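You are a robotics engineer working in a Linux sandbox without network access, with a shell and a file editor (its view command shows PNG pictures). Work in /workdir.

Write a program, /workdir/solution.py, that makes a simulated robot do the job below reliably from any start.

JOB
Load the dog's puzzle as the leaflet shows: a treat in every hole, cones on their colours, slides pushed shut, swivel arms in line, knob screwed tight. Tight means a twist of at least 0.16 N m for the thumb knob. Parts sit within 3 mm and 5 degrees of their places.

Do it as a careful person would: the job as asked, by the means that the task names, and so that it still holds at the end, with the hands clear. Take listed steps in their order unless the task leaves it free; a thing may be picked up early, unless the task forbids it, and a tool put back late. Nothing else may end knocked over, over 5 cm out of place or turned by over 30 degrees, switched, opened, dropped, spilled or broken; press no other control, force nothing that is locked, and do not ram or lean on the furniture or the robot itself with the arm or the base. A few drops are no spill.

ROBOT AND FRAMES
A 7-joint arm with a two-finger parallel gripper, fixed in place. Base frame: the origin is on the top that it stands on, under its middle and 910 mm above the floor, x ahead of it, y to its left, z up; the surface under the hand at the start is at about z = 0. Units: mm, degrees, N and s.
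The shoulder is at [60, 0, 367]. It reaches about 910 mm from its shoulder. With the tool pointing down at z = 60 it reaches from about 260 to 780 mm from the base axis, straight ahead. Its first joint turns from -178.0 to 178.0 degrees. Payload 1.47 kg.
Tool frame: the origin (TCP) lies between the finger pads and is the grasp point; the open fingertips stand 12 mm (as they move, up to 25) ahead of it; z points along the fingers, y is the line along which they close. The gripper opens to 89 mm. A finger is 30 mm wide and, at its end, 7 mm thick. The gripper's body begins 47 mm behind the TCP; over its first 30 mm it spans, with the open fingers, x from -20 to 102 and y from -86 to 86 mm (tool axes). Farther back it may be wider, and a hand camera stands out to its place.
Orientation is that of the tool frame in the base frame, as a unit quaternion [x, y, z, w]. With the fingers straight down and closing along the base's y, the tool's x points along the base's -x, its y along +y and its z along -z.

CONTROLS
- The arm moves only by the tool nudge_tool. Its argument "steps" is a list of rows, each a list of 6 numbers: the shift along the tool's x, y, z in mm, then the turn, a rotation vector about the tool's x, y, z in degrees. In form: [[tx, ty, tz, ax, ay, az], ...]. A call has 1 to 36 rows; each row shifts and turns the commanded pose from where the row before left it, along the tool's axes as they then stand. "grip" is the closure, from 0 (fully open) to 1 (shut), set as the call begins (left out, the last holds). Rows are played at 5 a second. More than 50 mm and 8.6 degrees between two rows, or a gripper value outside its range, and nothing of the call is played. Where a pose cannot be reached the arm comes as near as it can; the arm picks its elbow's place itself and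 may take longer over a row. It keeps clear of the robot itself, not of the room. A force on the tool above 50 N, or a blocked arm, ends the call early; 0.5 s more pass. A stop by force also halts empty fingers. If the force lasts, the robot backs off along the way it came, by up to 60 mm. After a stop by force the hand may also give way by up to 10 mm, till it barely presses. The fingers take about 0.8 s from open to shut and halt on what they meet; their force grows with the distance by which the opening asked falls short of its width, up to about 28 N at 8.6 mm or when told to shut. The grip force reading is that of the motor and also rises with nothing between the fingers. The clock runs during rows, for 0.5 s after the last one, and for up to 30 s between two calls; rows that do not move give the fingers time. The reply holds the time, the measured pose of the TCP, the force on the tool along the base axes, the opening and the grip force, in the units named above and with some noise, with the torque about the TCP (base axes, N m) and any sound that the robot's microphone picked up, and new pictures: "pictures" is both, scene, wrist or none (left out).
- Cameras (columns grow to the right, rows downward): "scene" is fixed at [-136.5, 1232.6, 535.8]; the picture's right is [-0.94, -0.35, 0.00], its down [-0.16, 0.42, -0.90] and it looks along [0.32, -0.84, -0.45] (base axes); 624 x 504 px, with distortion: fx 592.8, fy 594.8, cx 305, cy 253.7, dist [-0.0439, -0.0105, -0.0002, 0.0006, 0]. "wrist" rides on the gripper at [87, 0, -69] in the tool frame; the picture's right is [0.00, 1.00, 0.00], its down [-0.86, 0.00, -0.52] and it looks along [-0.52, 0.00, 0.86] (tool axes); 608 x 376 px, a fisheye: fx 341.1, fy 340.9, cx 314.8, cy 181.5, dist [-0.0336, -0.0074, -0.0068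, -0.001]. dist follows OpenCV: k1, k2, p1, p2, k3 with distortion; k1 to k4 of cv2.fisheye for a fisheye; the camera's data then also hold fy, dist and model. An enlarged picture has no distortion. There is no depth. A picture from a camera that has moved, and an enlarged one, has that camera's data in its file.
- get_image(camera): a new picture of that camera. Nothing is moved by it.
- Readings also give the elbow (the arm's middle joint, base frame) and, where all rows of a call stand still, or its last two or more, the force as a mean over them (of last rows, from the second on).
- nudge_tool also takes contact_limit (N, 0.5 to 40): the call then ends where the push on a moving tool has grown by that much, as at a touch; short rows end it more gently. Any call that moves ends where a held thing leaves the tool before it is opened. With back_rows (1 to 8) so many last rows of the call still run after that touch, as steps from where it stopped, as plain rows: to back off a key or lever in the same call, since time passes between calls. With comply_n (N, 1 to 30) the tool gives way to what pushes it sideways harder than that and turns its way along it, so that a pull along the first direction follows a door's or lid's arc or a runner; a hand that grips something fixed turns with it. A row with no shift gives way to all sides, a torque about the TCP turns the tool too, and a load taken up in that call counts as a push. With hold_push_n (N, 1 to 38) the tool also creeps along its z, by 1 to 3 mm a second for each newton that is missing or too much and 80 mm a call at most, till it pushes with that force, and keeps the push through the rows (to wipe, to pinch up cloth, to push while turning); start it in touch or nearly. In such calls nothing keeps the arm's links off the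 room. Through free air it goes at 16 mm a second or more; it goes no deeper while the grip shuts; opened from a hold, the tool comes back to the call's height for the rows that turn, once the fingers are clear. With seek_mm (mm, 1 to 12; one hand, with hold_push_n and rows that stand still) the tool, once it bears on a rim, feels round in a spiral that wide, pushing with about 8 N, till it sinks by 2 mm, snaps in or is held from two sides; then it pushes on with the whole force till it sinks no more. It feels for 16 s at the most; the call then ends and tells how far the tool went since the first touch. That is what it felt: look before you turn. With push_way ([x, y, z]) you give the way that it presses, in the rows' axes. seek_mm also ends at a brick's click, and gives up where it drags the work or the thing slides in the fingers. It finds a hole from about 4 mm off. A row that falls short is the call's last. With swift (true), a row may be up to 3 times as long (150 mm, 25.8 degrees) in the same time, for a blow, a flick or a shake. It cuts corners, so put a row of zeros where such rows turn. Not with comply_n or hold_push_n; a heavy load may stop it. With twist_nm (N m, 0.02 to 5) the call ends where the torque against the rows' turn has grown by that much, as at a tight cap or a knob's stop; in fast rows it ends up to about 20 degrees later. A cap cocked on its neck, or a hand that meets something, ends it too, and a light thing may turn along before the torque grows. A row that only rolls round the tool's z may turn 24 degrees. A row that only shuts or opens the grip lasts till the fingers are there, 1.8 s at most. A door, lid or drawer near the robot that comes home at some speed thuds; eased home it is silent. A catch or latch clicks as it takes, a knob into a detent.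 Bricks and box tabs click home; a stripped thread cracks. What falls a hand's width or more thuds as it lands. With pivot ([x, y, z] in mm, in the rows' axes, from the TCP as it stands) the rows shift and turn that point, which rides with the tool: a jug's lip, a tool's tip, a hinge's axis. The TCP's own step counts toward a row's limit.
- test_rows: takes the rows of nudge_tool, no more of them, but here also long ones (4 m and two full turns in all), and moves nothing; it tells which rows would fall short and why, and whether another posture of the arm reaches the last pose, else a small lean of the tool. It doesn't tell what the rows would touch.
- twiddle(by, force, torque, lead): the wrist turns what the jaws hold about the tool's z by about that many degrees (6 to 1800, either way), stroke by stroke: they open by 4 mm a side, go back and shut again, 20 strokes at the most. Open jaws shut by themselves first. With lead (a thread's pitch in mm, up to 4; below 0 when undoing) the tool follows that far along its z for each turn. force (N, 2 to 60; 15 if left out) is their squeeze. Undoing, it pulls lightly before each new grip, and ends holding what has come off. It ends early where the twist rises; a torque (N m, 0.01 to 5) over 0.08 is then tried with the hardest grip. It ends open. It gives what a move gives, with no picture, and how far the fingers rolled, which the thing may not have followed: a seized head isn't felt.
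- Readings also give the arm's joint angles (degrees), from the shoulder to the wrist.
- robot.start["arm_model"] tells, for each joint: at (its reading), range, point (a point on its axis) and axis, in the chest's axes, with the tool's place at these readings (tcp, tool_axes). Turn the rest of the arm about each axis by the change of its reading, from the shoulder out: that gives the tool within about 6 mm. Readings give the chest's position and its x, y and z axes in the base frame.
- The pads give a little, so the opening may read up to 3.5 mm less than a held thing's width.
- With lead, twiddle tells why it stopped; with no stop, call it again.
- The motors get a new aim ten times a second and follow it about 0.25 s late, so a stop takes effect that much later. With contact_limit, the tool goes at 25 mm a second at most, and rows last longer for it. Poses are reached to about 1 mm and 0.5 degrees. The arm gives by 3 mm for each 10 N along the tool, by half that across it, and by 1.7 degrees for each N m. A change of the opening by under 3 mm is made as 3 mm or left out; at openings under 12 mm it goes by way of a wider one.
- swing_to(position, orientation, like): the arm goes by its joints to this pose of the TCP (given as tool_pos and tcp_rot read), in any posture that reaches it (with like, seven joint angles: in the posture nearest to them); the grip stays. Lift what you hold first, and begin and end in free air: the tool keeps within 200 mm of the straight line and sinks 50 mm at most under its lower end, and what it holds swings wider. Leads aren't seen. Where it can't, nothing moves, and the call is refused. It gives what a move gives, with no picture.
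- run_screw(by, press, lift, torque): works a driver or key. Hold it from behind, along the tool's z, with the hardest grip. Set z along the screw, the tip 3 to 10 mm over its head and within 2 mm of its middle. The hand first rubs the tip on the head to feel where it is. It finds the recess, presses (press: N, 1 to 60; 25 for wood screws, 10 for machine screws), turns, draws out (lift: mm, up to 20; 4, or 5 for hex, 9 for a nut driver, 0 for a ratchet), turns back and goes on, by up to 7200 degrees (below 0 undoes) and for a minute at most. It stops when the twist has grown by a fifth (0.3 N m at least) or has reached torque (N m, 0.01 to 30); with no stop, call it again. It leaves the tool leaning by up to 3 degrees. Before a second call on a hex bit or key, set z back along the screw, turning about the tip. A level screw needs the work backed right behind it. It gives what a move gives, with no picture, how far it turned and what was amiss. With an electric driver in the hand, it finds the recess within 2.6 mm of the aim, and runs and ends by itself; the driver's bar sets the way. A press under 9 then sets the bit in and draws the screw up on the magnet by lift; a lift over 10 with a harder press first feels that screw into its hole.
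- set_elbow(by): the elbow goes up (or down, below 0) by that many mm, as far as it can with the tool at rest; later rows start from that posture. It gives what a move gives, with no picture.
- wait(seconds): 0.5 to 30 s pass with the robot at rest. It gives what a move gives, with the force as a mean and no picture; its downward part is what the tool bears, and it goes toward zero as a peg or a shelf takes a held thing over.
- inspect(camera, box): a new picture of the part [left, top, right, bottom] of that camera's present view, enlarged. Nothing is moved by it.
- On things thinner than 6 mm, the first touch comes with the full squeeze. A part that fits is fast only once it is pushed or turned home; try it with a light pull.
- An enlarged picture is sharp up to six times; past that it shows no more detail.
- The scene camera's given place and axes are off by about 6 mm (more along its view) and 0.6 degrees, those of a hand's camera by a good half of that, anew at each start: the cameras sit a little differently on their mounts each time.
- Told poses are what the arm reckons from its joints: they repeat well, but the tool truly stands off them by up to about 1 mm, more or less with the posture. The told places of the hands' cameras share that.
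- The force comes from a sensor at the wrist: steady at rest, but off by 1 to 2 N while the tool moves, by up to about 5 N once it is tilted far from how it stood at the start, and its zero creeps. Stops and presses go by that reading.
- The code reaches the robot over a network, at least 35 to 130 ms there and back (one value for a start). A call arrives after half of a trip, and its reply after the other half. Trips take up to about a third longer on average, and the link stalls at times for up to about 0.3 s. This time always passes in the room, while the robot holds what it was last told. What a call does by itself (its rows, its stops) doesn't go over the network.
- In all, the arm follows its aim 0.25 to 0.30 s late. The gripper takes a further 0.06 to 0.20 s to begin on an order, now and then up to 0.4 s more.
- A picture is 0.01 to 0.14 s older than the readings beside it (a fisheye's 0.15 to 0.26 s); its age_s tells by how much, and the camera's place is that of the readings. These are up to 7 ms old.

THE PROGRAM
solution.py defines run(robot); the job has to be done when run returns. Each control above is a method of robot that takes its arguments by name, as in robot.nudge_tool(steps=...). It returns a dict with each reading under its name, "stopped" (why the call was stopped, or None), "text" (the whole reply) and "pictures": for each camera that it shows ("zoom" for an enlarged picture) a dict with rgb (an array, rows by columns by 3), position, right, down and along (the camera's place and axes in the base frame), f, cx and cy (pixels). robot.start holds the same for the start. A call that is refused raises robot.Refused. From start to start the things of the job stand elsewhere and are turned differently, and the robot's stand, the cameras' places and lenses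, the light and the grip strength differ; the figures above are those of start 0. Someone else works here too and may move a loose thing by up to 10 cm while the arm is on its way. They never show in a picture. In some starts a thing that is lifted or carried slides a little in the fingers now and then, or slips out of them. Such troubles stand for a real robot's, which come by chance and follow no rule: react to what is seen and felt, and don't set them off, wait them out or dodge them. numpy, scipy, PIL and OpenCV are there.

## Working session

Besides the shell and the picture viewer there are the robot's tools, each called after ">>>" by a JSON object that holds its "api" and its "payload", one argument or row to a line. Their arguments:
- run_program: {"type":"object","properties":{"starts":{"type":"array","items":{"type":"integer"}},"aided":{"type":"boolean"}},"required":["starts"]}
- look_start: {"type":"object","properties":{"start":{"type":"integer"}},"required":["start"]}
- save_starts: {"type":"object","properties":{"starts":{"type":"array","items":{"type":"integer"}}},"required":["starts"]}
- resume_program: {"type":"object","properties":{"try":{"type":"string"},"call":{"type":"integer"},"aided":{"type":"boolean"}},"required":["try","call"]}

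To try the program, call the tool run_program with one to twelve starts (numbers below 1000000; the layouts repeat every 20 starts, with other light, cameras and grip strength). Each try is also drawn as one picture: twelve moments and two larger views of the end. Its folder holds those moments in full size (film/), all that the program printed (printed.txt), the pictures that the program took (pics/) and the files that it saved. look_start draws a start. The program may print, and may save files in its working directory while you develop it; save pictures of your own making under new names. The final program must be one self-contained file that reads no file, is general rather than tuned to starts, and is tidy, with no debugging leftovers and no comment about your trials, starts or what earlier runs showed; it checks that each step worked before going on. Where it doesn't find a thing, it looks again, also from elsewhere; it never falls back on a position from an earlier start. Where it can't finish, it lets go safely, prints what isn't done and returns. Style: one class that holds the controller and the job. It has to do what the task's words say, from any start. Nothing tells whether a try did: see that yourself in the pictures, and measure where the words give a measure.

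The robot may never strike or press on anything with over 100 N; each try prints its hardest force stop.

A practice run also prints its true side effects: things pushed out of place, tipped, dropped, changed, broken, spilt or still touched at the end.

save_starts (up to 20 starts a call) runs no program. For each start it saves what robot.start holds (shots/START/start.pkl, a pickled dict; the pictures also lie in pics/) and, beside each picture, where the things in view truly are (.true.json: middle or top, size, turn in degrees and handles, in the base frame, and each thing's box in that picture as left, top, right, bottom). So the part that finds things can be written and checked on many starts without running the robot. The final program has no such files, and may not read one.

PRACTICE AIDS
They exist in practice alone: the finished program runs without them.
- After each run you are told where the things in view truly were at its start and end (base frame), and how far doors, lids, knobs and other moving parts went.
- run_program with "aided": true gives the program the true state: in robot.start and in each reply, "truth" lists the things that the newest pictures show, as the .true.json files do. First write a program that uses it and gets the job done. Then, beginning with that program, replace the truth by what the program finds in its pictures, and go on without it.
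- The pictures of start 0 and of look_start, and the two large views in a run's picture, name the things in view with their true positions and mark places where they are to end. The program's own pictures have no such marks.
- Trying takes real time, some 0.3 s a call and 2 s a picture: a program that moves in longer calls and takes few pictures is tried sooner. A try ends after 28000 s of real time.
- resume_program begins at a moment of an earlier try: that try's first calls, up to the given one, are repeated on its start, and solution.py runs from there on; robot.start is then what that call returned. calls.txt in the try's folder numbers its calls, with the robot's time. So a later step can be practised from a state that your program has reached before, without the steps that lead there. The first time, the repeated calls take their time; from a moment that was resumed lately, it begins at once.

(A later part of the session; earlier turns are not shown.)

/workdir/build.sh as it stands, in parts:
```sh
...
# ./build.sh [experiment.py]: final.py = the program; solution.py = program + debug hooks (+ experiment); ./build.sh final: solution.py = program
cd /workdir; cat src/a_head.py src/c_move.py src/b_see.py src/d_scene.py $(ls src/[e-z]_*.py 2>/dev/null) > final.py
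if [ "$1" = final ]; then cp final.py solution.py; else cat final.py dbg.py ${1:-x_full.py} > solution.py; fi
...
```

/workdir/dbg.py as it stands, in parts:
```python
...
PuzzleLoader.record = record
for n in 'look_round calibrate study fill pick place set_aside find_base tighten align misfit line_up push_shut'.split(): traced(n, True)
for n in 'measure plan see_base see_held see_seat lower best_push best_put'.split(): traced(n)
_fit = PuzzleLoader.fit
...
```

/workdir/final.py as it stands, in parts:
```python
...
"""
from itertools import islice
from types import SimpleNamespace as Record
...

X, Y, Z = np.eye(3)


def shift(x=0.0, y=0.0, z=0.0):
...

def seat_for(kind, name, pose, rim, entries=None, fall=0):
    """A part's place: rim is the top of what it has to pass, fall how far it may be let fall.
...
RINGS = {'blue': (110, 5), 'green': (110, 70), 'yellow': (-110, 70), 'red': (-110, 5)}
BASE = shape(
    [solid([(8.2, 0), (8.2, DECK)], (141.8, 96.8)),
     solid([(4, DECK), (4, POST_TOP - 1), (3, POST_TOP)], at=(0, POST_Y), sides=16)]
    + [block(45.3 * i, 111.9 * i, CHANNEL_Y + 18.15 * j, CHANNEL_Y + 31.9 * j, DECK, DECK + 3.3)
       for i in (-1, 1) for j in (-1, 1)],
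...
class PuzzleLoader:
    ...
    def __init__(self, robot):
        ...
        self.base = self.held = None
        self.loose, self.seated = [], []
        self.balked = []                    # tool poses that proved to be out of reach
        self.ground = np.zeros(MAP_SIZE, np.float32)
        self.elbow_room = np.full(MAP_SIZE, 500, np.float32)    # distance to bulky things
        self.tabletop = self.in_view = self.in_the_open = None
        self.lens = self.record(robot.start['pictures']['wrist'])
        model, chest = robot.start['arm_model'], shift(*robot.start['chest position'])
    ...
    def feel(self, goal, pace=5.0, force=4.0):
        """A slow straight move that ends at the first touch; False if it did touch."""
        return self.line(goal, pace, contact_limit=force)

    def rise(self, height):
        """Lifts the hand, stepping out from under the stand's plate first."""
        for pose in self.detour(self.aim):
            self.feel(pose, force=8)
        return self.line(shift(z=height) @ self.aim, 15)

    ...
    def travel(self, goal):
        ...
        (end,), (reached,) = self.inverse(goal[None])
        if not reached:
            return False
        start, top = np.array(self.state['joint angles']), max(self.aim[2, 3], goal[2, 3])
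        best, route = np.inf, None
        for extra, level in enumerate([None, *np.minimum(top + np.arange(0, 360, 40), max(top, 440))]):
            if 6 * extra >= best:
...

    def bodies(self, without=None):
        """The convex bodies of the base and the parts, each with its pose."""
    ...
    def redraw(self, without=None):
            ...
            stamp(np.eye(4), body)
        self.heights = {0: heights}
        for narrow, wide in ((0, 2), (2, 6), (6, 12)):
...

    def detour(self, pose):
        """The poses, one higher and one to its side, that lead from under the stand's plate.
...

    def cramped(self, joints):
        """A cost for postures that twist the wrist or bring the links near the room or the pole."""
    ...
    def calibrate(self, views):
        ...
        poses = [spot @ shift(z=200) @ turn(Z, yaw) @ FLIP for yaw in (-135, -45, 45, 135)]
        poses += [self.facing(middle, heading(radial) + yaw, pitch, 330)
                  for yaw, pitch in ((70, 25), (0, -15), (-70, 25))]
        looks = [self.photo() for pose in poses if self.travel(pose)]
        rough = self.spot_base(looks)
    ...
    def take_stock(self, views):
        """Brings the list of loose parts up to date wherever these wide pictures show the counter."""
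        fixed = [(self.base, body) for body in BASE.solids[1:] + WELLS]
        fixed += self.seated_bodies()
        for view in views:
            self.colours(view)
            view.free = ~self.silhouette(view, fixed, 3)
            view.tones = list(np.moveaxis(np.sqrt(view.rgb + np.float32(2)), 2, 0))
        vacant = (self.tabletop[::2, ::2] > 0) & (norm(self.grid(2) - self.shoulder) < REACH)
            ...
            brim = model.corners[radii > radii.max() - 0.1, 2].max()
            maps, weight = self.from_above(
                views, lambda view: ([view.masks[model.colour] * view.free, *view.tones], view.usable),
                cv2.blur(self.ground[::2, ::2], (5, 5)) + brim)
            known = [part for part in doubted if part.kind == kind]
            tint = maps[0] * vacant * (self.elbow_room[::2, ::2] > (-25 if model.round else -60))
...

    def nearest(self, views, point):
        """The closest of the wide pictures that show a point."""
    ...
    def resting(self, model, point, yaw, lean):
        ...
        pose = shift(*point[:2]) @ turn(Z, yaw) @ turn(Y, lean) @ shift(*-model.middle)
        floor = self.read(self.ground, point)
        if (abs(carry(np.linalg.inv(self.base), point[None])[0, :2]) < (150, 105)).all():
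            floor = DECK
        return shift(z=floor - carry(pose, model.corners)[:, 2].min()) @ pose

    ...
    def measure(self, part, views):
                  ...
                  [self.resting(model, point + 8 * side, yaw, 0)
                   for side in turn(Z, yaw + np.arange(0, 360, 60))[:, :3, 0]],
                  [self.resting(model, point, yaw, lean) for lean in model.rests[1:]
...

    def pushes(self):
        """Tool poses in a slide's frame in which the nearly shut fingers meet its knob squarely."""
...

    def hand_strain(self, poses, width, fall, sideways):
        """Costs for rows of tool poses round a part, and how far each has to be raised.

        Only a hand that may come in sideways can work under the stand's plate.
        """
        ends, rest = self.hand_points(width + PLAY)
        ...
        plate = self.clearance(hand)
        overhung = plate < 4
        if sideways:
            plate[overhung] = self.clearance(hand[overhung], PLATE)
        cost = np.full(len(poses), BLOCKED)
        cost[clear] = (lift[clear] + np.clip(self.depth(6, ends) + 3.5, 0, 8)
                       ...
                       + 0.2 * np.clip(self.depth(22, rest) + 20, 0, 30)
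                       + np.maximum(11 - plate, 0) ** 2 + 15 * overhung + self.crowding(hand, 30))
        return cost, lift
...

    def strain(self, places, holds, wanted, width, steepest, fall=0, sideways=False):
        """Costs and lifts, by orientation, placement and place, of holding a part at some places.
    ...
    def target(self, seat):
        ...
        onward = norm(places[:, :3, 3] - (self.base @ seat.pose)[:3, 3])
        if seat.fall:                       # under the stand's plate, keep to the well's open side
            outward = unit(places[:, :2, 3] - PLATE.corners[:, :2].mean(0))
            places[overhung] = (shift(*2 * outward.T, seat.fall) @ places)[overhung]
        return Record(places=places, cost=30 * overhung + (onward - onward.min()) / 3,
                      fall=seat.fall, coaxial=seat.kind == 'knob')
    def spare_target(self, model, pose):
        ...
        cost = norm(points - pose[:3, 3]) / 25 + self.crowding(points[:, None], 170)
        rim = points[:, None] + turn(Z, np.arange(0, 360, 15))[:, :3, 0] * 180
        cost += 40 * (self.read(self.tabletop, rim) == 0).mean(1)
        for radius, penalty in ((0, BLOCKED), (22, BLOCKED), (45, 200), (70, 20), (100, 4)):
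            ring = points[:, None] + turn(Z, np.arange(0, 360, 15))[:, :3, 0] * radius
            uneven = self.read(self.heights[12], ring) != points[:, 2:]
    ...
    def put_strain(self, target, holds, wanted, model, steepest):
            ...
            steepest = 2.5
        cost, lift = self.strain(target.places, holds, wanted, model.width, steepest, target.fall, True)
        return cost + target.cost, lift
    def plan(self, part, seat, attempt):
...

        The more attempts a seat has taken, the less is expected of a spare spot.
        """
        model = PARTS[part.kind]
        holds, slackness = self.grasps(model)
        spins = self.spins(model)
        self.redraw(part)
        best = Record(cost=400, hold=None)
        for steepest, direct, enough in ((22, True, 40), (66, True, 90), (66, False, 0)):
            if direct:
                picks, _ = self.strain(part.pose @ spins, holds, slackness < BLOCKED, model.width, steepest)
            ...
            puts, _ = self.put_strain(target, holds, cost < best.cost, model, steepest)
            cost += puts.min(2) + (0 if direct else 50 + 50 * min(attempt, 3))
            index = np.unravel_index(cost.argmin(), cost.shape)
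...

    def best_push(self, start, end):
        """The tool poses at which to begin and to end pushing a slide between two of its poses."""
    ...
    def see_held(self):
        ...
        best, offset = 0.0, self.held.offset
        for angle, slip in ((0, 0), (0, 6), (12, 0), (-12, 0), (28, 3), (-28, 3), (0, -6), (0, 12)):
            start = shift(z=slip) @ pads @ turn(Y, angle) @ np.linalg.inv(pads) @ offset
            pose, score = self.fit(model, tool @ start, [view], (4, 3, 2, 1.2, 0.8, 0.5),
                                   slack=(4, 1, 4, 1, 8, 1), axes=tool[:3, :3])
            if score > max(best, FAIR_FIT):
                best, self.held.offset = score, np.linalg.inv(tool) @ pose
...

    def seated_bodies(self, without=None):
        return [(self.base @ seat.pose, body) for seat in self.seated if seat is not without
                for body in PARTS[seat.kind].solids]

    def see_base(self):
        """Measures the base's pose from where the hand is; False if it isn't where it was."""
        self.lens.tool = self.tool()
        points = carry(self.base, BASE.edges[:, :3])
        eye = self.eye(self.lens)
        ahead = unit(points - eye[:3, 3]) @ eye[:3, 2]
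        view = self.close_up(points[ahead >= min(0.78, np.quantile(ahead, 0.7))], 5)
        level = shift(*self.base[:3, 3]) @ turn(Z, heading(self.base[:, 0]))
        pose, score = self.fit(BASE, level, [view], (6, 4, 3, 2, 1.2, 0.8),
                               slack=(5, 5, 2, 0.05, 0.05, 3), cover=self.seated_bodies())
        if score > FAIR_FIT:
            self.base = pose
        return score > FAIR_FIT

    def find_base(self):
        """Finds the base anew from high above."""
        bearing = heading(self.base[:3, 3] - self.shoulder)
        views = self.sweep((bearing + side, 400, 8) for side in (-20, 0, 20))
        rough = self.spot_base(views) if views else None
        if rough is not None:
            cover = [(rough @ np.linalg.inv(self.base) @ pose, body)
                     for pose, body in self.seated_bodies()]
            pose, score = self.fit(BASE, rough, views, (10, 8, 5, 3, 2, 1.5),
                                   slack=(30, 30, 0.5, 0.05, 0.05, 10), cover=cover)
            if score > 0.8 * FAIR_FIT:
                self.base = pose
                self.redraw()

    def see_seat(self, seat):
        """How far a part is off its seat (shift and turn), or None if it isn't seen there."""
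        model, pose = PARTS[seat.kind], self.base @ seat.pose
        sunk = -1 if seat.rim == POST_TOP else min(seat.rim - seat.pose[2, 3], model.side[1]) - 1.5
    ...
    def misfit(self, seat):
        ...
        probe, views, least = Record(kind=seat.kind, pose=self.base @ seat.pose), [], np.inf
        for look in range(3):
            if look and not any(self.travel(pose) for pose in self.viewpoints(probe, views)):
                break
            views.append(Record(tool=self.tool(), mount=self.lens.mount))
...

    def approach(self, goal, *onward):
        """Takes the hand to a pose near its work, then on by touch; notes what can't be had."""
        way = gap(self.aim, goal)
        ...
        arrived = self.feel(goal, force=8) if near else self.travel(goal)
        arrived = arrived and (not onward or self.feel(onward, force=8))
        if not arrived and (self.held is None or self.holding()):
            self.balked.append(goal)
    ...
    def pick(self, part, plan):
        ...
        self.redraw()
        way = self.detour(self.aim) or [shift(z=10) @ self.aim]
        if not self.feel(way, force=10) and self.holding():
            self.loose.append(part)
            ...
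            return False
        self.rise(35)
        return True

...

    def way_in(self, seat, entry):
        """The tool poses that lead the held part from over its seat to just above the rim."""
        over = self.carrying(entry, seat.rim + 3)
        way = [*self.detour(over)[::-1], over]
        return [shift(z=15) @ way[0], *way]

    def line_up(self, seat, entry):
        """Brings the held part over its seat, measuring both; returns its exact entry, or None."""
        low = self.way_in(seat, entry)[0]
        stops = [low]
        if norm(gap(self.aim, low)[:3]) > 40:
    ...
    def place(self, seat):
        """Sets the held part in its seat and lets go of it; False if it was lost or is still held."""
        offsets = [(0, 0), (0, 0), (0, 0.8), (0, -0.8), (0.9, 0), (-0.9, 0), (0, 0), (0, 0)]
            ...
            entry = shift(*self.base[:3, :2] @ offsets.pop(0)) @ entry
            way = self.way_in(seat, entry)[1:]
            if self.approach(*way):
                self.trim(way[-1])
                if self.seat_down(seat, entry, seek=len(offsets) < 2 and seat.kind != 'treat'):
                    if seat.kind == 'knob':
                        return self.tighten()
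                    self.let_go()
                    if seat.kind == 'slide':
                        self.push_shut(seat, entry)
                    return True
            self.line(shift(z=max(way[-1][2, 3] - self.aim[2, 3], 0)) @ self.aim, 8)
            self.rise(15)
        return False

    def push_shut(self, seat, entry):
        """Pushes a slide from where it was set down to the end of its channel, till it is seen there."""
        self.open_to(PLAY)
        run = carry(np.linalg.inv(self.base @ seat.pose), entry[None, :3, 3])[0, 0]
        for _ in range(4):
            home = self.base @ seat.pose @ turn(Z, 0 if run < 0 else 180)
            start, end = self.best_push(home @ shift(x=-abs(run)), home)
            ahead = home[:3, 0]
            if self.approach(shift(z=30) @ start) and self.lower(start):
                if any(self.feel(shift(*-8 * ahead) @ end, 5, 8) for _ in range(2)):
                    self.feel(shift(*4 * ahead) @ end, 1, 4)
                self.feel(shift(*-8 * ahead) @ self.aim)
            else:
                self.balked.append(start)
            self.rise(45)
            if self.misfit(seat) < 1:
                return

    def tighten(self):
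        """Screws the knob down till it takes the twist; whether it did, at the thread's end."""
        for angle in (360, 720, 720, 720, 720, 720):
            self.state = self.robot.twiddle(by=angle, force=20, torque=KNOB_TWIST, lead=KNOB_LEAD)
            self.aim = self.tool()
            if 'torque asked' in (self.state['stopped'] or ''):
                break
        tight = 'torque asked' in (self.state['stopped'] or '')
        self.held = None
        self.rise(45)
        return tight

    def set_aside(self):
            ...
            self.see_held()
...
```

```bash
cd /workdir && sed -n 262,322p src/b_see.py; cat t9.py; cat ed.py
```

```text
        """A map's edges as unit vectors of twice their angle, shorter for steps under faint."""
        along, across = (np.gradient(channels, axis=axis) for axis in (1, 2))
        vectors = np.array([along ** 2 - across ** 2, 2 * along * across]).sum(1)
        return vectors / ((along ** 2 + across ** 2).sum(0) + faint ** 2)

    def matches(self, tint, picture, model, pitch, least):
        """Yields the level poses where maps show the model's colour and outline, best first."""
        half = int((norm(model.corners[:, :2]).max() + 12) / pitch)
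        patch = (2 * half + 1,) * 2, -half * pitch, pitch
        rows, columns = np.nonzero(tint > 0.3)
        if len(rows) == 0:
            return
        window = np.s_[max(rows.min() - half, 0):rows.max() + half,
                       max(columns.min() - half, 0):columns.max() + half]
        contours = self.contours(picture[:, window[0], window[1]], 0.3)

        def overlap(layer, kernel):
            return cv2.filter2D(layer, -1, kernel, borderType=cv2.BORDER_CONSTANT)

        best, best_yaw = np.zeros((2,) + tint.shape, np.float32)
        for yaw in [0] if model.round else np.arange(0, 180, 360 / half / 2):
            inner, near, far = (self.footprint(model, turn(Z, yaw), *patch, grow)
                                for grow in (0, 3, 10))
            inside, around = (overlap(tint[window], cells / cells.sum())
                              for cells in (inner, far & ~near))
            rim = self.contours(cv2.GaussianBlur(inner * 1.0, (0, 0), 0.6)[None], 0.4)
            outlined = sum(map(overlap, contours, rim / np.hypot(*rim).sum()))
            response = (inside - 0.9 * around) / 2 + outlined * np.clip(3 * inside, 0, 1)
            best_yaw[window][response > best[window]] = yaw
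            best[window] = np.maximum(best[window], response)
        while best.max() > least:
            cell = np.unravel_index(best.argmax(), best.shape)
            pose = shift(*MAP_CORNER + pitch * np.array(cell)) @ turn(Z, best_yaw[cell])
            yield pose, best[cell]
            best[self.footprint(model, pose, best.shape, MAP_CORNER, pitch, 8)] = 0

    def usable(self, view, points):
        """Which points lie in a wide picture, and not behind the robot."""
        pixels = self.project(view, points)[None]
        return cv2.remap(view.usable.astype(np.uint8), pixels, None, cv2.INTER_NEAREST)[0] > 0

    def sample(self, views, points):
        """The median colour, in linear light, that pictures show at some points."""
        colours = []
        for view in views:
            seen = cv2.remap(view.rgb, self.project(view, points)[None], None, cv2.INTER_LINEAR)
            colours.append(seen[0, self.usable(view, points)])
        return (np.median(np.vstack(colours + [np.full((1, 3), 128)]), 0) / 255) ** 2.2

    def spot_base(self, views):
        """The rough pose of the base in wide pictures, or None."""
        (wood,), _ = self.from_above(
            views, lambda view: ([self.colours(view)['wood']], view.usable), DECK, 4)
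        wood = cv2.morphologyEx(wood, cv2.MORPH_CLOSE, self.disc(9))
        for pose, _ in self.matches(wood, 3 * wood[None], BASE, 4, 0.4):
            def redness(side):
                rings = [circle(25, side * 110, y, DECK)[:, :3] for y in (-70, -5, 5, 70)]
                red, green, _ = self.sample(views, carry(pose, np.vstack(rings)))
                return red / green
            return pose @ turn(Z, 0 if redness(-1) > redness(1) else 180)
        return None
"""take_stock on all surveys"""
from off import *
import sys,os
from multiprocessing import Pool
exec(open('final.py').read());G=globals()
NAMES={'dog treat':'treat','slide cover':'slide','red cone':'red','blue cone':'blue','green cone':'green','yellow cone':'yellow'}
def prep(i):
    if isinstance(i,int):
        c=setup(G,f'start{i}');V=load(c,survey(i));c.base=c.spot_base(V)
        f=f'pics/cal{i}.pkl'
        if not os.path.exists(f):
            near=sorted(V,key=lambda v:norm(c.eye(v)[:3,3]-c.base[:3,3]))[:5]
            b,s=c.fit(BASE,c.base,near,(12,12,8,8,5,5,3,2,1.5,1,1),slack=(30,30,.5,.05,.05,10),calibrate=True);pickle.dump((b,c.hand_eye),open(f,'wb'))
        c.base,c.hand_eye=pickle.load(open(f,'rb'))
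        deck=np.array([(x,y,DECK) for x in range(-60,61,6) for y in range(-25,96,6)]);col=c.sample(V,carry(c.base,deck))
        c.balance=np.clip(BASE_TINT*col[1]/col,.7,1.4).astype(np.float32)
    else:
        d='runs/'+i;c=setup(G,d);V=[];n=1
        while True:
            v=view(G,c,d,n);n+=1
            if v.s['loose']: break
            V.append(v)
    c.chart(V);return c,V
def job(i):
    c,V=prep(i);t=time.process_time();c.take_stock(V);t=time.process_time()-t
    T=[(NAMES[t['name']],np.array(t['centre'])) for t in truth(i if isinstance(i,int) else int(i.split('start')[1])) if t['name'] in NAMES]
    s=f'{str(i)[-7:]:>7} {t:.0f}s mat{(c.ground>0).sum()//1000} '
    for k,m in PARTS.items():
        P=sorted([p for p in c.loose if p.kind==k],key=lambda p:-p.merit);TT=[q for n,q in T if n==k]
        miss=[q[:2].astype(int) for q in TT if not any(norm(c.middle(p)[:2]-q[:2])<16 for p in P)]
        if len(TT)==m.count:
            real=[any(norm(c.middle(p)[:2]-q[:2])<16 for q in TT) for p in P];R=[p.merit for p,r in zip(P,real) if r];F=[p.merit for p,r in zip(P,real) if not r]
        else: R=[p.merit for p in P[:m.count]];F=[p.merit for p in P[m.count:]]
        if k in RINGS and R and R[0]>1.3 and not F: continue
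        s+=f'{k[:2]} '+(f'MISS{m.count-len(R)}'+''.join(map(str,miss))+' ' if len(R)<m.count else '')+(f'{min(R):.2f}' if R else '')+(f'/{max(F):.2f}x{len(F)}' if F else '')+'  '
        if k=='knob' and P: s+=str(c.middle(P[0])[:2].round().astype(int))
    return s
if __name__=='__main__':
    A=[int(a) if a.isdigit() else a for a in sys.argv[1:]] or list(range(20))+['012_start1','012_start6','012_start15']
    for s in Pool(2).map(job,A): print(s)
def sub(f,*pairs):
    f='/workdir/'+(f if '.' in f else __import__('glob').glob(f'/workdir/src/{f}_*')[0][9:]);s=open(f).read()
    for a,b in zip(pairs[::2],pairs[1::2]):
        assert s.count(a)==1,(f,a,s.count(a)); s=s.replace(a,b)
    open(f,'w').write(s)
```

```bash
cd /workdir && for d in runs/01[359]*; do awk '/>fill knob/{f=1} f' $d/log.txt | grep -E "measure|fit see_seat|fit see_held|twiddle|plan |<misfit" | sed -E 's/^ *//; s/\{kind=knob pose=<[^>]*> merit=[0-9.]+\}//; s/fit see_(held|seat) \[v[0-9]+\] ([0-9.]+).*/\1 \2/; s/\. #[0-9]+ twiddle g=-1.00 \[[^,]*,[^,]*, ([0-9.]+)\].*/tw \1/; s/plan.*hold=<\[([^]]*)\].*/hold \1/; s/measure.*-> ([0-9.]+).*/meas \1/; s/\(.*//' | tr '\n' ';' | cut -c1-330; echo " $d"; done | grep hold
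```

```text
meas 0.66;hold  0.   0.  26.9;meas 0.79;hold  0.   0.  28.9;held 0.82;tw 129.7;tw 127.7;tw 125.6;tw 124.4;seat 0.86;
meas 0.90;hold  0.   0.  28.9;held 0.82;tw 131.2;tw 128.6;tw 126.9;tw 124.5;seat 0.84;
meas 0.84;hold  0.   0.  26.9;held 0.81;tw 130.4;tw 127.4;tw 125.5;tw 123.9;seat 0.92;
meas 0.75;hold 22.   0.   9.7;held 0.54;held 0.58;held 0.51;held 0.57;held 0.52;held 0.35;held 0.23;held 0.32;. #822 swing_to g=-1.00 [83.3, 345.4, 334.5] F[-0.3, 0.1, 0.4] w22.4 0.1N the held thing left the tool; the commanded pose is now the measured one ['heard: thud, thud'] ;held 0.40;held 0.48;held 0.41;held 0.50;held 0.46;
meas 0.92;hold  0.   0.  28.9;held 0.79;held 0.41;held 0.56;held 0.42;held 0.43;held 0.45;held 0.23;held 0.27;tw 128.2;tw 126.0;tw 123.7;tw 122.7;seat 0.87;<misfit -> 0.11 ;seat 0.93;<misfit -> 0.35 ;seat 0.89;<misfit -> 0.19 ;seat 0.66;seat 0.66;seat 0.66;seat 0.40;seat 0.38;seat 0.34;seat 0.27;<misfit -> 0.98 ;
meas 0.89;hold  0.   0.  28.9;held 0.84;tw 128.4;tw 126.3;tw 125.2;tw 124.2;seat 0.87;<misfit -> 0.19 ;seat 0.87;<misfit -> 0.21 ;seat 0.85;<misfit -> 0.32 ;seat 1.00;<misfit -> 0.30 ;
meas 0.93;hold 16.5  0.   1.7;held 0.84;held 0.78;held 0.27;held 0.79;held 0.79;held 0.47;held 0.36;held 0.40;held 0.14;meas 0.51;meas 0.39;meas 0.87;hold -16.9   0.   14. ;held 0.80;held 0.80;held 0.79;held 0.78;held 0.47;held 0.78;held 0.31;held 0.34;held 0.41;held 0.18;meas 0.92;hold -16.9   0.   14. ;held 0.81;held 0.78;held
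meas 0.90;hold  0.   0.  28.9;held 0.85;tw 128.4;tw 126.1;tw 123.4;tw 122.5;seat 0.95;<misfit -> 0.31 ;seat 0.61;seat 0.36;seat 0.41;seat 0.35;seat 0.24;seat 0.31;seat 0.19;<misfit -> 0.12 ;seat 0.56;seat 0.56;seat 0.20;seat 0.24;seat 0.21;seat 0.25;seat 0.31;seat 0.53;seat 0.52;seat 0.65;seat 0.44;seat 0.34;seat 0.32;seat 0.21;
meas 0.91;hold  0.   0.  28.9;held 0.88;tw 127.9;tw 126.4;tw 124.0;tw 122.6;seat 0.95;<misfit -> 0.22 ;seat 0.88;<misfit -> 0.39 ;seat 0.93;<misfit -> 0.30 ;seat 0.98;<misfit -> 0.24 ;
meas 0.94;hold 16.5  0.   1.7;held 0.84;held 0.79;held 0.28;held 0.80;meas 0.90;hold -16.5   0.   28. ;held 0.98;held 0.96;meas 0.94;hold  0.   0.  28.9;held 0.89;tw 127.9;tw 124.6;tw 122.4;tw 120.3;seat 0.94;<misfit -> 0.33 ;seat 0.95;<misfit -> 0.33 ;seat 0.89;<misfit -> 0.39 ;seat 0.93;<misfit -> 0.13 ;
```

```bash
cd /workdir && cat > t35.py <<'E'
from t9 import *
def job(i):
    c,V=prep(i);c.state=dict(c.robot.start);c.state['gripper_width']=88.7
    radial = c.base[:3, 3] - c.shoulder
    spot = (shift(*c.shoulder[:2]) @ turn(Z, heading(radial)) @ shift(x=max(norm(radial[:2]) + 30, 290)))
    middle = c.base[:3, 3] + DECK * Z
    poses = [spot @ shift(z=200) @ turn(Z, yaw) @ FLIP for yaw in (-135, -45, 45, 135)]
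    poses += [c.facing(middle, heading(radial) + yaw, pitch, 330) for yaw, pitch in ((70, 25), (0, -15), (-70, 25),(110,25),(-110,25),(0,-25),(180,25),(180,35),(40,-15),(-40,-15))]
    poses=np.array(poses);j,r=c.inverse(poses);h,t=c.hazard(poses,j)
    return f'{i:2d} '+' '.join(f'{x:5.0f}' if k else '    -' for x,k in zip(h,r))
if __name__=='__main__':
    for s in Pool(2).map(job,[0,2,3,4,8,12,15,18,6]): print(s)
E
./build.sh; time python t35.py
```

```text
 0     0     0     0     0     0     0     0     0     0     9     -     -     0   171
 2     0     0     0     0    35     0     0     0     0     2     -     -     0     2
 3     0     0     0     0     0     0     0     0     0     0     -     -     0     0
 4     0     0     0     0    51     0     0     0     0    83     -     -     0     0
 8     0     0     0     0     0    91     0     0     0   410     -     -     0    20
12     0     0     0     0   182     0     0     0     0     0     -     -     0     0
15     0     0     0     0   459     0     0     0     0     7     -     -     0     0
18     0     0     0     0   515     0    20     0     0     0     -     -     0     0
 6     0     0     0     0     0     6     0     0     0   211     -     -     0    20
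real	0m13.475s
user	0m22.966s
sys	0m0.759s
```

```bash
cd /workdir && cat > e6.py <<'E'
from ed import sub
import re
# ---- moving
sub('c',
'''        """Lifts the hand, stepping out from under the stand's plate first."""
        for pose in self.detour(self.aim):
            self.feel(pose, force=8)
        return self.line(''','''        return self.line(''',
'''        if not reached:
            return False
        start, top''','''        if not reached:
            return False
        if self.cramped(np.array([self.state['joint angles']]))[0] > 60:
            self.state = self.robot.set_elbow(by=300)
        start, top''')
s=open('src/c_move.py').read()
a=s.index('    def detour(');b=s.index('    def cramped(')
s=s[:a]+'''    def slidings(self, points, farthest):
        """The level shifts that some points can make without meeting anything."""
        offsets = np.arange(4, farthest + 1, 4)[:, None] * COMPASS[:, None]
        swept = points + offsets[:, :, None]
        free = (self.depth(0, swept) < -1) & (self.clearance(swept, PLATE) > 1)
        return offsets[np.logical_and.accumulate(free, 1)]

    def lift_off(self):
        """The first poses of a lift; they lead the load out from under the stand's plate."""
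        points = carry(self.aim, self.outer_points())
        points = points[points[:, 2] < np.quantile(points[:, 2], 0.6)]
        for height in (4, 10, 16) if self.clearance(points) < 2.5 else ():
            offsets = self.slidings(points + height * Z, 60)
            offsets = offsets[self.clearance(points + offsets[:, None]) > 6]
            if len(offsets):
                raised = shift(z=height) @ self.aim
                return [raised, shift(*offsets[norm(offsets).argmin()]) @ raised]
        return [shift(z=10) @ self.aim]

'''+s[b:]
a=s.index('    def bodies(');b=s.index('        self.heights = {0: heights}')
s=s[:a]+'''    def seated_bodies(self, without=None):
        return [(self.base @ seat.pose, body) for seat in self.seated if seat is not without
                for body in PARTS[seat.kind].solids]

    def bodies(self, without=None):
        """The convex bodies of the base and the parts, each with its pose."""
        things = [] if self.base is None or without is BASE else [(self.base, BASE)]
        things += [(part.pose, model) for kind, model in PARTS.items()
                   for part in self.likeliest(kind) if part is not without]
        return self.seated_bodies() + [(pose, body) for pose, model in things for body in model.solids]

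    def stamp(self, heights, pose, body, combine=np.maximum):
        """Enters the top of a placed body in a height map."""
        corners = carry(pose, body.corners)
        cells = corners[:, :2] - MAP_CORNER
        low, high = np.clip([cells.min(0), cells.max(0) + 2], 0, MAP_SIZE).astype(int)
        patch = heights[low[0]:high[0], low[1]:high[1]]
        if patch.size:
            inside = self.footprint(body, pose, patch.shape, MAP_CORNER + low, 1)
            patch[inside] = combine(patch[inside], corners[:, 2].max())

    def redraw(self, without=None):
        """Draws the height maps (1 mm cells): of what can bear a part, and of all, with margins."""
        self.support = self.ground.copy()
        if self.base is not None and without is not BASE:
            self.stamp(self.support, self.base, SLAB)
            self.stamp(self.support, self.base, CHANNEL, np.minimum)
        for seat in self.seated:
            if PARTS[seat.kind].span:
                self.stamp(self.support, self.base @ seat.pose, PARTS[seat.kind].solids[0])
        heights = self.support.copy()
        for pose, body in self.bodies(without) + [(np.eye(4), body) for body in STAND]:
            if body is not SLAB:
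                self.stamp(heights, pose, body)
'''+s[b:]
open('src/c_move.py','w').write(s)
sub('a',
'''X, Y, Z = np.eye(3)
''','''X, Y, Z = np.eye(3)
COMPASS = np.array([(np.cos(angle), np.sin(angle), 0) for angle in np.radians(range(0, 360, 15))])
''',
'''BASE = shape(
    [solid([(8.2, 0), (8.2, DECK)], (141.8, 96.8)),
     solid([(4, DECK), (4, POST_TOP - 1), (3, POST_TOP)], at=(0, POST_Y), sides=16)]
''','''SLAB = solid([(8.2, 0), (8.2, DECK)], (141.8, 96.8))
BASE = shape(
    [SLAB, solid([(4, DECK), (4, POST_TOP - 1), (3, POST_TOP)], at=(0, POST_Y), sides=16)]
''',
'''        self.loose, self.seated = [], []
''','''        self.loose, self.seated = [], []
        self.strays = set()                 # the kinds of which a part has gone astray
        self.tight = False                  # whether the knob has taken its twist
''',
'''        self.tabletop = self.in_view = self.in_the_open = None
''','''        self.tabletop = self.in_view = self.in_the_open = self.support = self.heights = None
''')
# ---- scene
sub('d',
'''        poses += [self.facing(middle, heading(radial) + yaw, pitch, 330)
                  for yaw, pitch in ((70, 25), (0, -15), (-70, 25))]
        looks''','''        yaws, pitches = np.array([(110, 25), (40, -15), (-70, 25), (-110, 25), (0, -15), (70, 25)]).T
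        slanted = self.facing(middle, heading(radial) + yaws, pitches, 330)
        joints, reached = self.inverse(slanted)
        poses += list(slanted[reached & (self.hazard(slanted, joints)[0] < 15)][:3])
        looks''',
'''        fixed = [(self.base, body) for body in BASE.solids[1:] + WELLS]
        fixed += self.seated_bodies()
        for view in views:
            self.colours(view)
            view.free = ~self.silhouette(view, fixed, 3)
''','''        for view in views:
            self.colours(view)
''',
'''            maps, weight = self.from_above(
                views, lambda view: ([view.masks[model.colour] * view.free, *view.tones], view.usable),
                cv2.blur(self.ground[::2, ::2], (5, 5)) + brim)
''','''            maps, weight = self.from_above(
                views, lambda view: ([self.loose_tint(view, model.colour), *view.tones], view.usable),
                cv2.blur(self.support[::2, ::2], (5, 5)) + brim)
''',
'''    def nearest(self, views, point):''','''    def loose_tint(self, view, colour):
        """The pixels of a colour, leaving out what has that colour in the puzzle as it stands."""
        fixed = [(self.base @ seat.pose, body) for seat in self.seated
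                 for body in PARTS[seat.kind].solids if PARTS[seat.kind].colour == colour]
        if colour == 'brown':
            fixed += [(self.base, body) for body in BASE.solids[2:] + WELLS]
        return view.masks[colour] * ~self.silhouette(view, fixed, 3)

    def nearest(self, views, point):''',
'''        floor = self.read(self.ground, point)
        if (abs(carry(np.linalg.inv(self.base), point[None])[0, :2]) < (150, 105)).all():
            floor = DECK
        return shift(z=floor - carry''','''        return shift(z=self.read(self.support, point) - carry''',
'''turn(Z, yaw + np.arange(0, 360, 60))[:, :3, 0]]''','''turn(Z, yaw + np.arange(0, 360, 60))[:, :3, 0]]''')
# ---- planning
s=open('src/e_plan.py').read()
a=s.index('    def pushes(');b=s.index('    def hand_strain(')
s=s[:a]+'''    def pokes(self):
        """Attitudes of the nearly shut hand, and the x, y and z of its fingers' ends in each."""
        bearing, lean, spin = np.reshape(np.mgrid[0:360:30, 0:51:10, 0:360:15], (3, -1))
        attitudes = turn(Z, bearing) @ turn(Y, lean) @ turn(Z, spin) @ FLIP
        attitudes = attitudes[(lean > 0) | (bearing == 0)]
        fingers = self.fingers(PLAY)
        ends = carry(attitudes, self.lattice(fingers[0:2] + fingers[4:6], 2))
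        return attitudes, *np.moveaxis(ends, 2, 0)

    def pushes(self):
        """Tool poses in a slide's frame in which the fingers meet its knob squarely."""
        attitudes, x, y, z = self.pokes()
        holds = []
        for height in (16.5, 13.5, 10):
            up = height - z.min(1)
            low, high = (np.where(z + up[:, None] < top, x, -np.inf) for top in (23.5, 27))
            nose = low > low.max(1, keepdims=True) - 1
            poses = shift(-8 - low.max(1), -(y * nose).sum(1) / nose.sum(1), up) @ attitudes
            holds.append(poses[high.max(1) - low.max(1) < 2.5])
        return np.vstack(holds)

    def presses(self, model):
        """Tool poses in a flat part's frame in which the fingers bear on the middle of its top."""
        attitudes, x, y, z = self.pokes()
        nose = z < z.min(1, keepdims=True) + 1
        x, y = ((along * nose).sum(1) / nose.sum(1) for along in (x, y))
        return shift(-x, -y, model.side[1] - z.min(1)) @ attitudes

'''+s[b:]
a=s.index('    def best_push(')
s=s[:a]+'''    def best_stroke(self, holds, start, end, width=0):
        """Of some tool poses in a thing's frame, the best for shifting it from one pose to another."""
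        places = np.r_[start[None], between(start, end, 12, 90)]
        cost = self.strain(places, holds[:, None], np.ones((len(holds), 1), bool), width, 60)[0][:, 0]
        cost = cost.max(1) + cost.mean(1)
        return holds[cost.argmin()] if cost.min() < BLOCKED else None
'''
open('src/e_plan.py','w').write(s)
sub('e',
'''    def hand_strain(self, poses, width, fall, sideways):
        """Costs for rows of tool poses round a part, and how far each has to be raised.

        Only a hand that may come in sideways can work under the stand's plate.
        """''','''    def hand_strain(self, poses, width, fall):
        """Costs for rows of tool poses round a part, and how far each has to be raised."""''',
'''        overhung = plate < 4
        if sideways:
            plate[overhung] = self.clearance(hand[overhung], PLATE)
''','',
''' + 15 * overhung + self''',''' + self''',
'''fall=0, sideways=False):''','''fall=0):''',
'''width, fall, sideways)
''','''width, fall)
''',
'''        if seat.fall:                       # under the stand's plate, keep to the well's open side
            outward = unit(places[:, :2, 3] - PLATE.corners[:, :2].mean(0))
            places[overhung] = (shift(*2 * outward.T, seat.fall) @ places)[overhung]
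        return Record(places=places, cost=30 * overhung +''','''        return Record(places=places, cost=BLOCKED * overhung +''',
'''steepest, target.fall, True)''','''steepest, target.fall)''',
'''        rim = points[:, None] + turn(Z, np.arange(0, 360, 15))[:, :3, 0] * 180
        cost += 40 * (self.read(self.tabletop, rim) == 0).mean(1)''','''        cost += 40 * (self.read(self.tabletop, points[:, None] + 180 * COMPASS) == 0).mean(1)''',
'''points[:, None] + turn(Z, np.arange(0, 360, 15))[:, :3, 0] * radius''','''points[:, None] + radius * COMPASS''',
'''        spins = self.spins(model)
        self.redraw(part)
''','''        spins = self.spins(model)
        sight = unit((holds @ self.lens.mount)[..., :3, 3] - model.middle)
        end_on = np.clip(20 * (abs(sight[..., 2]) - 0.9), 0, 1) * (part.kind in RINGS)
        self.redraw(part)
''',
'''(0 if direct else 50''','''(70 * end_on if direct else 50''',
'''        The more attempts a seat has taken, the less is expected of a spare spot.
''','''        The more attempts a seat has taken, the less is expected of a spare spot. A cone that the
        camera sees end on can't be measured well enough in the fingers to be seated.
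''')
# ---- job
s=open('src/f_job.py').read()
a=s.index('    def seated_bodies(');b=s.index('    def see_base(')
s=s[:a]+s[b:]
a=s.index('    def way_in(');b=s.index('    def line_up(')
s=s[:a]+s[b:]
a=s.index('    def push_shut(');b=s.index('    def set_aside(')
s=s[:a]+'''    def push_shut(self, seat, entry):
        """Pushes a slide from where it was set down along its channel, till it is seen at the end."""
        self.open_to(PLAY)
        run = carry(np.linalg.inv(self.base @ seat.pose), entry[None, :3, 3])[0, 0]
        for _ in range(4):
            home = self.base @ seat.pose @ turn(Z, 0 if run < 0 else 180)
            hold = self.best_stroke(self.pushes(), home @ shift(x=-abs(run) - 10), home)
            if hold is None:
                return
            start, near, beyond = home @ shift(x=np.array([-abs(run) - 6, -8, 9])) @ hold
            if self.approach(shift(z=30) @ start) and self.lower(start):
                if any(self.feel(near, 5, 8) for _ in range(2)):
                    self.feel(beyond, 1, 4)
                self.feel(shift(*-8 * home[:3, 0]) @ self.aim)
            else:
                self.balked.append(start)
            self.rise(45)
            if self.misfit(seat) < 1:
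                return

    def tighten(self):
        """Screws the knob down till it takes the twist."""
        for angle in (360, *[720] * 7):
            self.state = self.robot.twiddle(by=angle, force=20, torque=KNOB_TWIST, lead=KNOB_LEAD)
            self.aim = self.tool()
            self.tight = 'torque asked' in (self.state['stopped'] or '')
            if self.tight:
                break
        self.held = None
        self.rise(45)

    def drag(self, part):
        """Presses on a flat part that can't be grasped and drags it to where it can."""
        model = PARTS[part.kind]
        self.redraw(part)
        rim = model.edges[model.edges[:, 2] == 0, :3]
        offsets = self.slidings(carry(part.pose, rim) + 5 * Z, 80)
        places = shift(*offsets.T) @ part.pose
        grips = self.spins(model) @ shift(z=4) @ FLIP @ shift(z=-self.fingertip(model.width))
        cost = self.strain(places, grips[:, None], np.ones((2, 1), bool), model.width, 20)[0]
        cost = cost.min((0, 1)) + norm(offsets) / 10
        if cost.min(initial=BLOCKED) < 400:
            place = places[cost.argmin()]
            hold = self.best_stroke(self.presses(model), part.pose, place)
            self.open_to(PLAY)
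            if hold is not None and self.approach(shift(z=30) @ part.pose @ hold):
                if self.lower(part.pose @ hold, 5):
                    self.feel(shift(*offsets[cost.argmin()]) @ self.aim, 4, 12)
                    part.pose = shift(*(self.tool() - part.pose @ hold)[:2, 3]) @ part.pose
                self.rise(40)
        self.redraw()

    def make_room(self):
        """Draws the base out by its post, by 40 mm at most, if seats lie by the stand's plate."""
        seats = carry(self.base, np.array([seat.pose[:3, 3] for seat in leaflet()]))
        if self.clearance(seats) > 20:
            return
        self.redraw(BASE)
        rim = carry(self.base, SLAB.edges[SLAB.edges[:, 2] == 0, :3]) + 5 * Z
        offsets = np.vstack([self.slidings(rim, 40), np.zeros(3)])
        cost = (norm(offsets) + 5 * np.maximum(35 - self.clearance(seats + offsets[:, None]), 0)
                + self.crowding(rim + offsets[:, None], 40))
        offset = offsets[cost.argmin()]
        grips = shift(0, POST_Y, POST_TOP - 17) @ turn(Z, np.arange(0, 360, 15)) @ FLIP
        hold = self.best_stroke(grips, self.base, shift(*offset) @ self.base, 2 * PLAY)
        self.redraw()
        self.open_to(3 * PLAY)
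        if hold is None or not (self.approach(shift(z=70) @ self.base @ hold) and self.see_base()):
            return
        grip = self.base @ hold
        if self.approach(shift(z=70) @ grip) and self.lower(grip):
            self.open_to(3)
            self.feel(shift(*offset) @ grip, 3, 15)
            self.base = shift(*(self.tool() - grip)[:2, 3]) @ self.base
            self.open_to(3 * PLAY)
        self.rise(70)
        if not self.see_base():
            self.find_base()
        self.redraw()

'''+s[b:]
a=s.index('    def fill(');b=s.index('    def align(')
s=s[:a]+'''    def bring(self, part, seat, attempt):
        """Takes a part to its seat, or nearer to that; whether it is now there or has gone astray."""
        plan = self.plan(part, seat, attempt)
        if plan is None and PARTS[part.kind].span:
            self.drag(part)
        if plan is None or not self.pick(part, plan):
            part.misses += 0.5
            return False
        if plan.direct:
            self.place(seat)
        if self.holding() and self.set_aside():
            return False
        if self.holding():
            self.abandon()
        self.held = None
        return True

    def fill(self, seat):
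        """Fills one seat, beginning anew after each mishap; returns the part's misfit."""
        released = False
        for attempt in range(11):
            if released or seat.kind in self.strays:
                misfit = self.misfit(seat)
                if misfit < (np.inf if seat.kind in ('treat', 'slide', 'knob') or attempt > 5 else 1):
                    self.loose = [part for part in self.loose
                                  if part.kind != seat.kind or self.apart(part, self.base @ seat.pose) > 12]
                    return misfit
            if released:
                self.strays.add(seat.kind)
                self.look_round(0)
            part = self.fetch(seat.kind)
            if part is None:
                break
            released = self.bring(part, seat, attempt)
        return np.inf

'''+s[b:]
open('src/f_job.py','w').write(s)
sub('f',
'''        way = self.detour(self.aim) or [shift(z=10) @ self.aim]
        if not self.feel(way, force=10) and self.holding():''','''        if not self.feel(self.lift_off(), force=10) and self.holding():''',
'''        self.rise(35)
        return True''','''        self.rise(max(self.depth(6, carry(self.aim @ self.held.offset, model.edges[:, :3])) + 10, 35))
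        return True''',
'''        low = self.way_in(seat, entry)[0]
''','''        low = self.carrying(entry, seat.rim + 18)
''',
'''        """Sets the held part in its seat and lets go of it; False if it was lost or is still held."""''',
'''        """Sets the held part in its seat and lets go of it; if it won't go in, it stays held."""''',
'''            way = self.way_in(seat, entry)[1:]
            if self.approach(*way):
                self.trim(way[-1])
''','''            over = self.carrying(entry, seat.rim + 3)
            if self.approach(over):
                self.trim(over)
''',
'''                        return self.tighten()
                    self.let_go()
                    if seat.kind == 'slide':
                        self.push_shut(seat, entry)
                    return True
            self.line(shift(z=max(way[-1][2, 3] - self.aim[2, 3], 0)) @ self.aim, 8)
            self.rise(15)
        return False
''','''                        self.tighten()
                    else:
                        self.let_go()
                    if seat.kind == 'slide':
                        self.push_shut(seat, entry)
                    return
            self.line(shift(z=max(over[2, 3] - self.aim[2, 3], 0)) @ self.aim, 8)
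            self.rise(15)
''',
'''    def approach(self, goal, *onward):
        """Takes the hand to a pose near its work, then on by touch; notes what can't be had."""''',
'''    def approach(self, goal):
        """Takes the hand to a pose near its work; notes what can't be had."""''',
'''        arrived = arrived and (not onward or self.feel(onward, force=8))
''','',
'''        for look in range(3):
            if look and not''','''        for look in range(3):
            stay = look == 0 and norm((self.aim - probe.pose)[:3, 3]) < 160
            if not stay and not''',
'''                part = self.study(max(parts, key=lambda part: part.merit - part.misses))''',
'''                part = self.study(max(parts, key=lambda part: part.merit - part.misses
                                      + (self.read(self.support, self.middle(part)) > MAT_HEIGHT)))''',
'''        """A loose part of that kind, measured closely, or None."""''',
'''        """A loose part of that kind, measured closely, or None; one on the base goes first."""''',
'''            if any(self.look_round(offset) for offset in (0, 20)):
''','''            if any(self.look_round(offset) for offset in (0, 20)):
                self.make_room()
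''',
'''        undone = [seat.name for seat in seats if misfits.get(seat.name, np.inf) > 1]''',
'''        undone = [seat.name for seat in seats
                  if misfits.get(seat.name, np.inf) > 1 or (seat.kind == 'knob' and not self.tight)]''',
'''        for angle, slip in ((0, 0), (0, 6), (12, 0), (-12, 0), (28, 3), (-28, 3), (0, -6), (0, 12)):
            start = shift(z=slip) @ pads @ turn(Y, angle) @ np.linalg.inv(pads) @ offset
            pose, score = self.fit(model, tool @ start, [view], (4, 3, 2, 1.2, 0.8, 0.5),
                                   slack=(4, 1, 4, 1, 8, 1), axes=tool[:3, :3])
''','''        guesses = (0, 0), (0, 6), (12, 0), (-12, 0), (28, 3), (-28, 3), (0, -6), (0, 12)
        for play, (angle, slip) in product((1, 6), guesses):
            start = shift(z=slip) @ pads @ turn(Y, angle) @ np.linalg.inv(pads) @ offset
            pose, score = self.fit(model, tool @ start, [view], (4, 3, 2, 1.2, 0.8, 0.5),
                                   slack=(4, play, 4, play, 8, play), axes=tool[:3, :3])
            score -= 0.02 * (play - 1)      # the pads seldom let it twist
''')
sub('a','from itertools import islice','from itertools import islice, product')
sub('dbg.py','misfit line_up push_shut','misfit line_up push_shut drag make_room','lower best_push best_put','lower best_stroke best_put')
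E
python e6.py && ./build.sh && grep -n "turn(Z, np.arange(0, 360, 15))" final.py; time python t9.py
```

```text
      0 10s mat121 ar 2.14  li 2.07/1.06x2  sl 1.81  tr 1.70  kn 1.54  [491 -99]
      1 10s mat116 ar 1.46  li 2.25/1.01x1  sl MISS1[ 114 -166] 1.96  tr 1.76/0.96x1  kn 1.32  [ 398 -202]
      2 11s mat118 ar 1.98  li 2.11  sl 1.80  tr 1.46  kn 1.47  [434  -5]
      3 10s mat120 ar 1.85  li 2.09/1.20x3  sl 1.78  tr 1.87  kn 1.43  [246  -9]
      4 13s mat120 ar 2.16  li 2.28/1.05x3  sl 1.86  tr 1.60  kn 1.67  [  97 -516]
      5 10s mat121 ar 2.15  li 2.19/1.16x2  sl 1.81  tr 1.27  kn 1.51  [ 350 -181]
      6 10s mat120 ar 2.00  li 1.99  sl 1.89  tr 1.53  kn 1.54  [ 110 -274]
      7 10s mat120 ar 2.11  li 2.24  sl 1.76  tr 1.79  kn 1.15  [ 502 -137]
      8 12s mat110 ar 1.72  li 2.06/0.97x1  sl 1.64  tr MISS7[537 405][463 287][499 223][440 -27][656 107][644 265][421  74] 1.42/1.72x7  kn 1.67  [  94 -572]bl MISS1[694 151] /1.63x1  gr MISS1[500 -77] /2.20x1  re MISS1[730  27] /1.62x1  
      9 10s mat119 ar 2.12  li 2.16/1.20x1  sl 1.84  tr 1.28  kn 1.99/1.13x1  [ 368 -251]
     10 10s mat120 ar 1.94  li 2.21  sl 1.75  tr 1.68  kn 1.52  [ 388 -132]
     11 11s mat119 ar 2.09  li 2.04  sl 1.70  tr 1.51  kn 1.34  [ 452 -191]
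     12 11s mat120 ar 2.19  li 2.11  sl 1.72  tr 1.36  kn 1.48  [  51 -447]bl MISS1[620 -72] /1.97x1  ye MISS1[492 365] /2.12x1  
     13 10s mat120 ar 2.13  li 2.25/1.13x2  sl 1.74  tr 1.59  kn 1.57  [ 154 -358]
     14 10s mat119 ar MISS1 2.19  li 2.07/0.95x1  sl 1.71  tr 1.60  kn 1.50  [502  67]
     15 11s mat118 ar 2.06/0.99x1  li 2.20/1.06x1  sl 1.92  tr 1.22  kn 1.80  [ 457 -348]
     16 10s mat119 ar 2.12  li 2.13  sl 1.70  tr 1.68/1.00x1  kn 1.64  [ 463 -163]
     17 9s mat119 ar 1.81  li 2.14  sl 1.74  tr 1.12  kn 1.21  [470  10]
     18 11s mat118 ar 2.03  li 2.29  sl 1.81  tr 1.66  kn 1.83  [ 472 -283]
     19 11s mat120 ar 1.84  li 2.17/1.07x3  sl 1.87  tr 1.64  kn 1.55  [ 299 -355]
_start1 11s mat116 ar 2.24  li 2.28  sl 1.77  tr 1.78  kn 1.41  [ 398 -203]
_start6 10s mat119 ar 2.20  li 1.81  sl 1.89  tr 1.82  kn 1.52  [ 115 -272]
start15 12s mat120 ar 2.10  li 2.18/0.98x1  sl 1.84  tr 1.47  kn 1.80  [ 451 -356]Traceback (most recent call last):
  File "/workdir/e6.py", line 75, in <module>
    sub('a',
    ~~~^^^^^
    '''X, Y, Z = np.eye(3)
    ^^^^^^^^^^^^^^^^^^^^^^
    ...<16 lines>...
    ''','''        self.tabletop = self.in_view = self.in_the_open = self.support = self.heights = None
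    ^^^^^^^^^^^^^^^^^^^^^^^^^^^^^^^^^^^^^^^^^^^^^^^^^^^^^^^^^^^^^^^^^^^^^^^^^^^^^^^^^^^^^^^^^^^^^^^^^^^
    ''')
    ^^^^
  File "/workdir/ed.py", line 4, in sub
    assert s.count(a)==1,(f,a,s.count(a)); s=s.replace(a,b)
           ^^^^^^^^^^^^^
AssertionError: ('/workdir/src/a_head.py', '        self.loose, self.seated = [], []\n', 0)

real	2m35.754s
user	4m53.252s
sys	0m4.582s
```

```bash
cd /workdir && cp src_019/* src/ && python - <<'E'
s=open('e6.py').read()
s=s.replace("""''',
'''        self.loose, self.seated = [], []
''','''""","""''')
sub('c','''        self.loose, self.seated = [], []
''','''""")
open('e6.py','w').write(s)
E
python e6.py && ./build.sh && grep -n "turn(Z, np.arange(0, 360, 15))" final.py; echo ok
```

```text
1660:        grips = shift(0, POST_Y, POST_TOP - 17) @ turn(Z, np.arange(0, 360, 15)) @ FLIP
ok
```

```bash
cd /workdir && cat >> x_res.py <<'E'


def restored(robot, src, call):
    import glob
    c = resumed(robot); d = '/workdir/runs/' + src
    P = pickle.load(gzip.open([x for x in sorted(glob.glob(d + '/p*.pkl')) if int(x[-8:-4]) >= call][0]))
    V = pickle.load(open(d + '/v030.pkl', 'rb'))
    c.elbow_room = P['room'].astype(np.float32).repeat(2, 0).repeat(2, 1); c.ground = P['ground'].astype(np.float32); c.tabletop = P['top']
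    c.base, c.loose = P['base'], [Record(**p) for p in P['loose']]
    c.hand_eye, c.balance = V['hand_eye'], V['balance']
    S = list(leaflet()); k = [s.name for s in S].index(P['seat']); c.seated = S[:k]
    c.in_view = np.ones((690, 900), bool); c.in_the_open = c.elbow_room[::2, ::2] > 0; c.redraw()
    return c, S, k


DROPS = {}
_line_up = PuzzleLoader.line_up
def line_up(self, seat, entry):
    k = [s.name for s in leaflet()].index(seat.name)
    if DROPS.get(k):
        dx, dy, h = DROPS[k].pop(0)
        self.travel(shift(*self.base[:3, :2] @ (dx, dy)) @ self.carrying(entry, seat.rim + h))
        self.open_to(PARTS[seat.kind].width + 6); self.state = self.robot.wait(seconds=1)
        log(f'DROPPED {seat.name} {dx} {dy} {h}')
        return None
    return _line_up(self, seat, entry)
PuzzleLoader.line_up = line_up


def go_on(c, S, first, last):
    try:
        for seat in S[first:last + 1]:
            m = c.fill(seat); print(seat.name, round(m, 2), round(c.state['t']), end='; ')
            if m == np.inf: break
            c.seated.append(seat); c.redraw()
        c.withdraw()
    except Exception: log(traceback.format_exc()); print('CRASH', traceback.format_exc()[-400:])
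E
cat > mkx.sh <<'E'
#!/bin/bash
# mkx.sh SRC CALL LAST 'DROPS dict' ['extra code']
cd /workdir; cat x_res.py > x_tmp.py
cat >> x_tmp.py <<F

def run(robot):
    c, S, k = restored(robot, '$1', $2)
    DROPS.update(${4:-dict()})
    $5
    go_on(c, S, k, $3)
F
./build.sh x_tmp.py
E
chmod +x mkx.sh; grep ">fill" runs/019_start3/log.txt | cut -c1-70 | tr '\n' ';'; ./mkx.sh 019_start8 69 5 '{}' 'c.make_room(); k = 4'
```

```text
>fill treat under the blue cone @84.1 #57;>fill treat under the green cone @152.1 #95;>fill treat under the yellow cone @209.5 #134;>fill treat under the red cone @257.6 #171;>fill treat under the left slide @306.5 #205;>fill treat under the right slide @365.8 #244;>fill left slide @430.5 #286;>fill right slide @525.4 #339;>fill blue cone @610.9 #393;>fill green cone @697.5 #452;>fill yellow cone @749.5 #489;>fill red cone @799.0 #523;>fill lower swivel arm @851.5 #560;>fill left treat in the lower arm @907.2 #599;>fill right treat in the lower arm @960.2 #639;>fill upper swivel arm @1022.0 #679;
```

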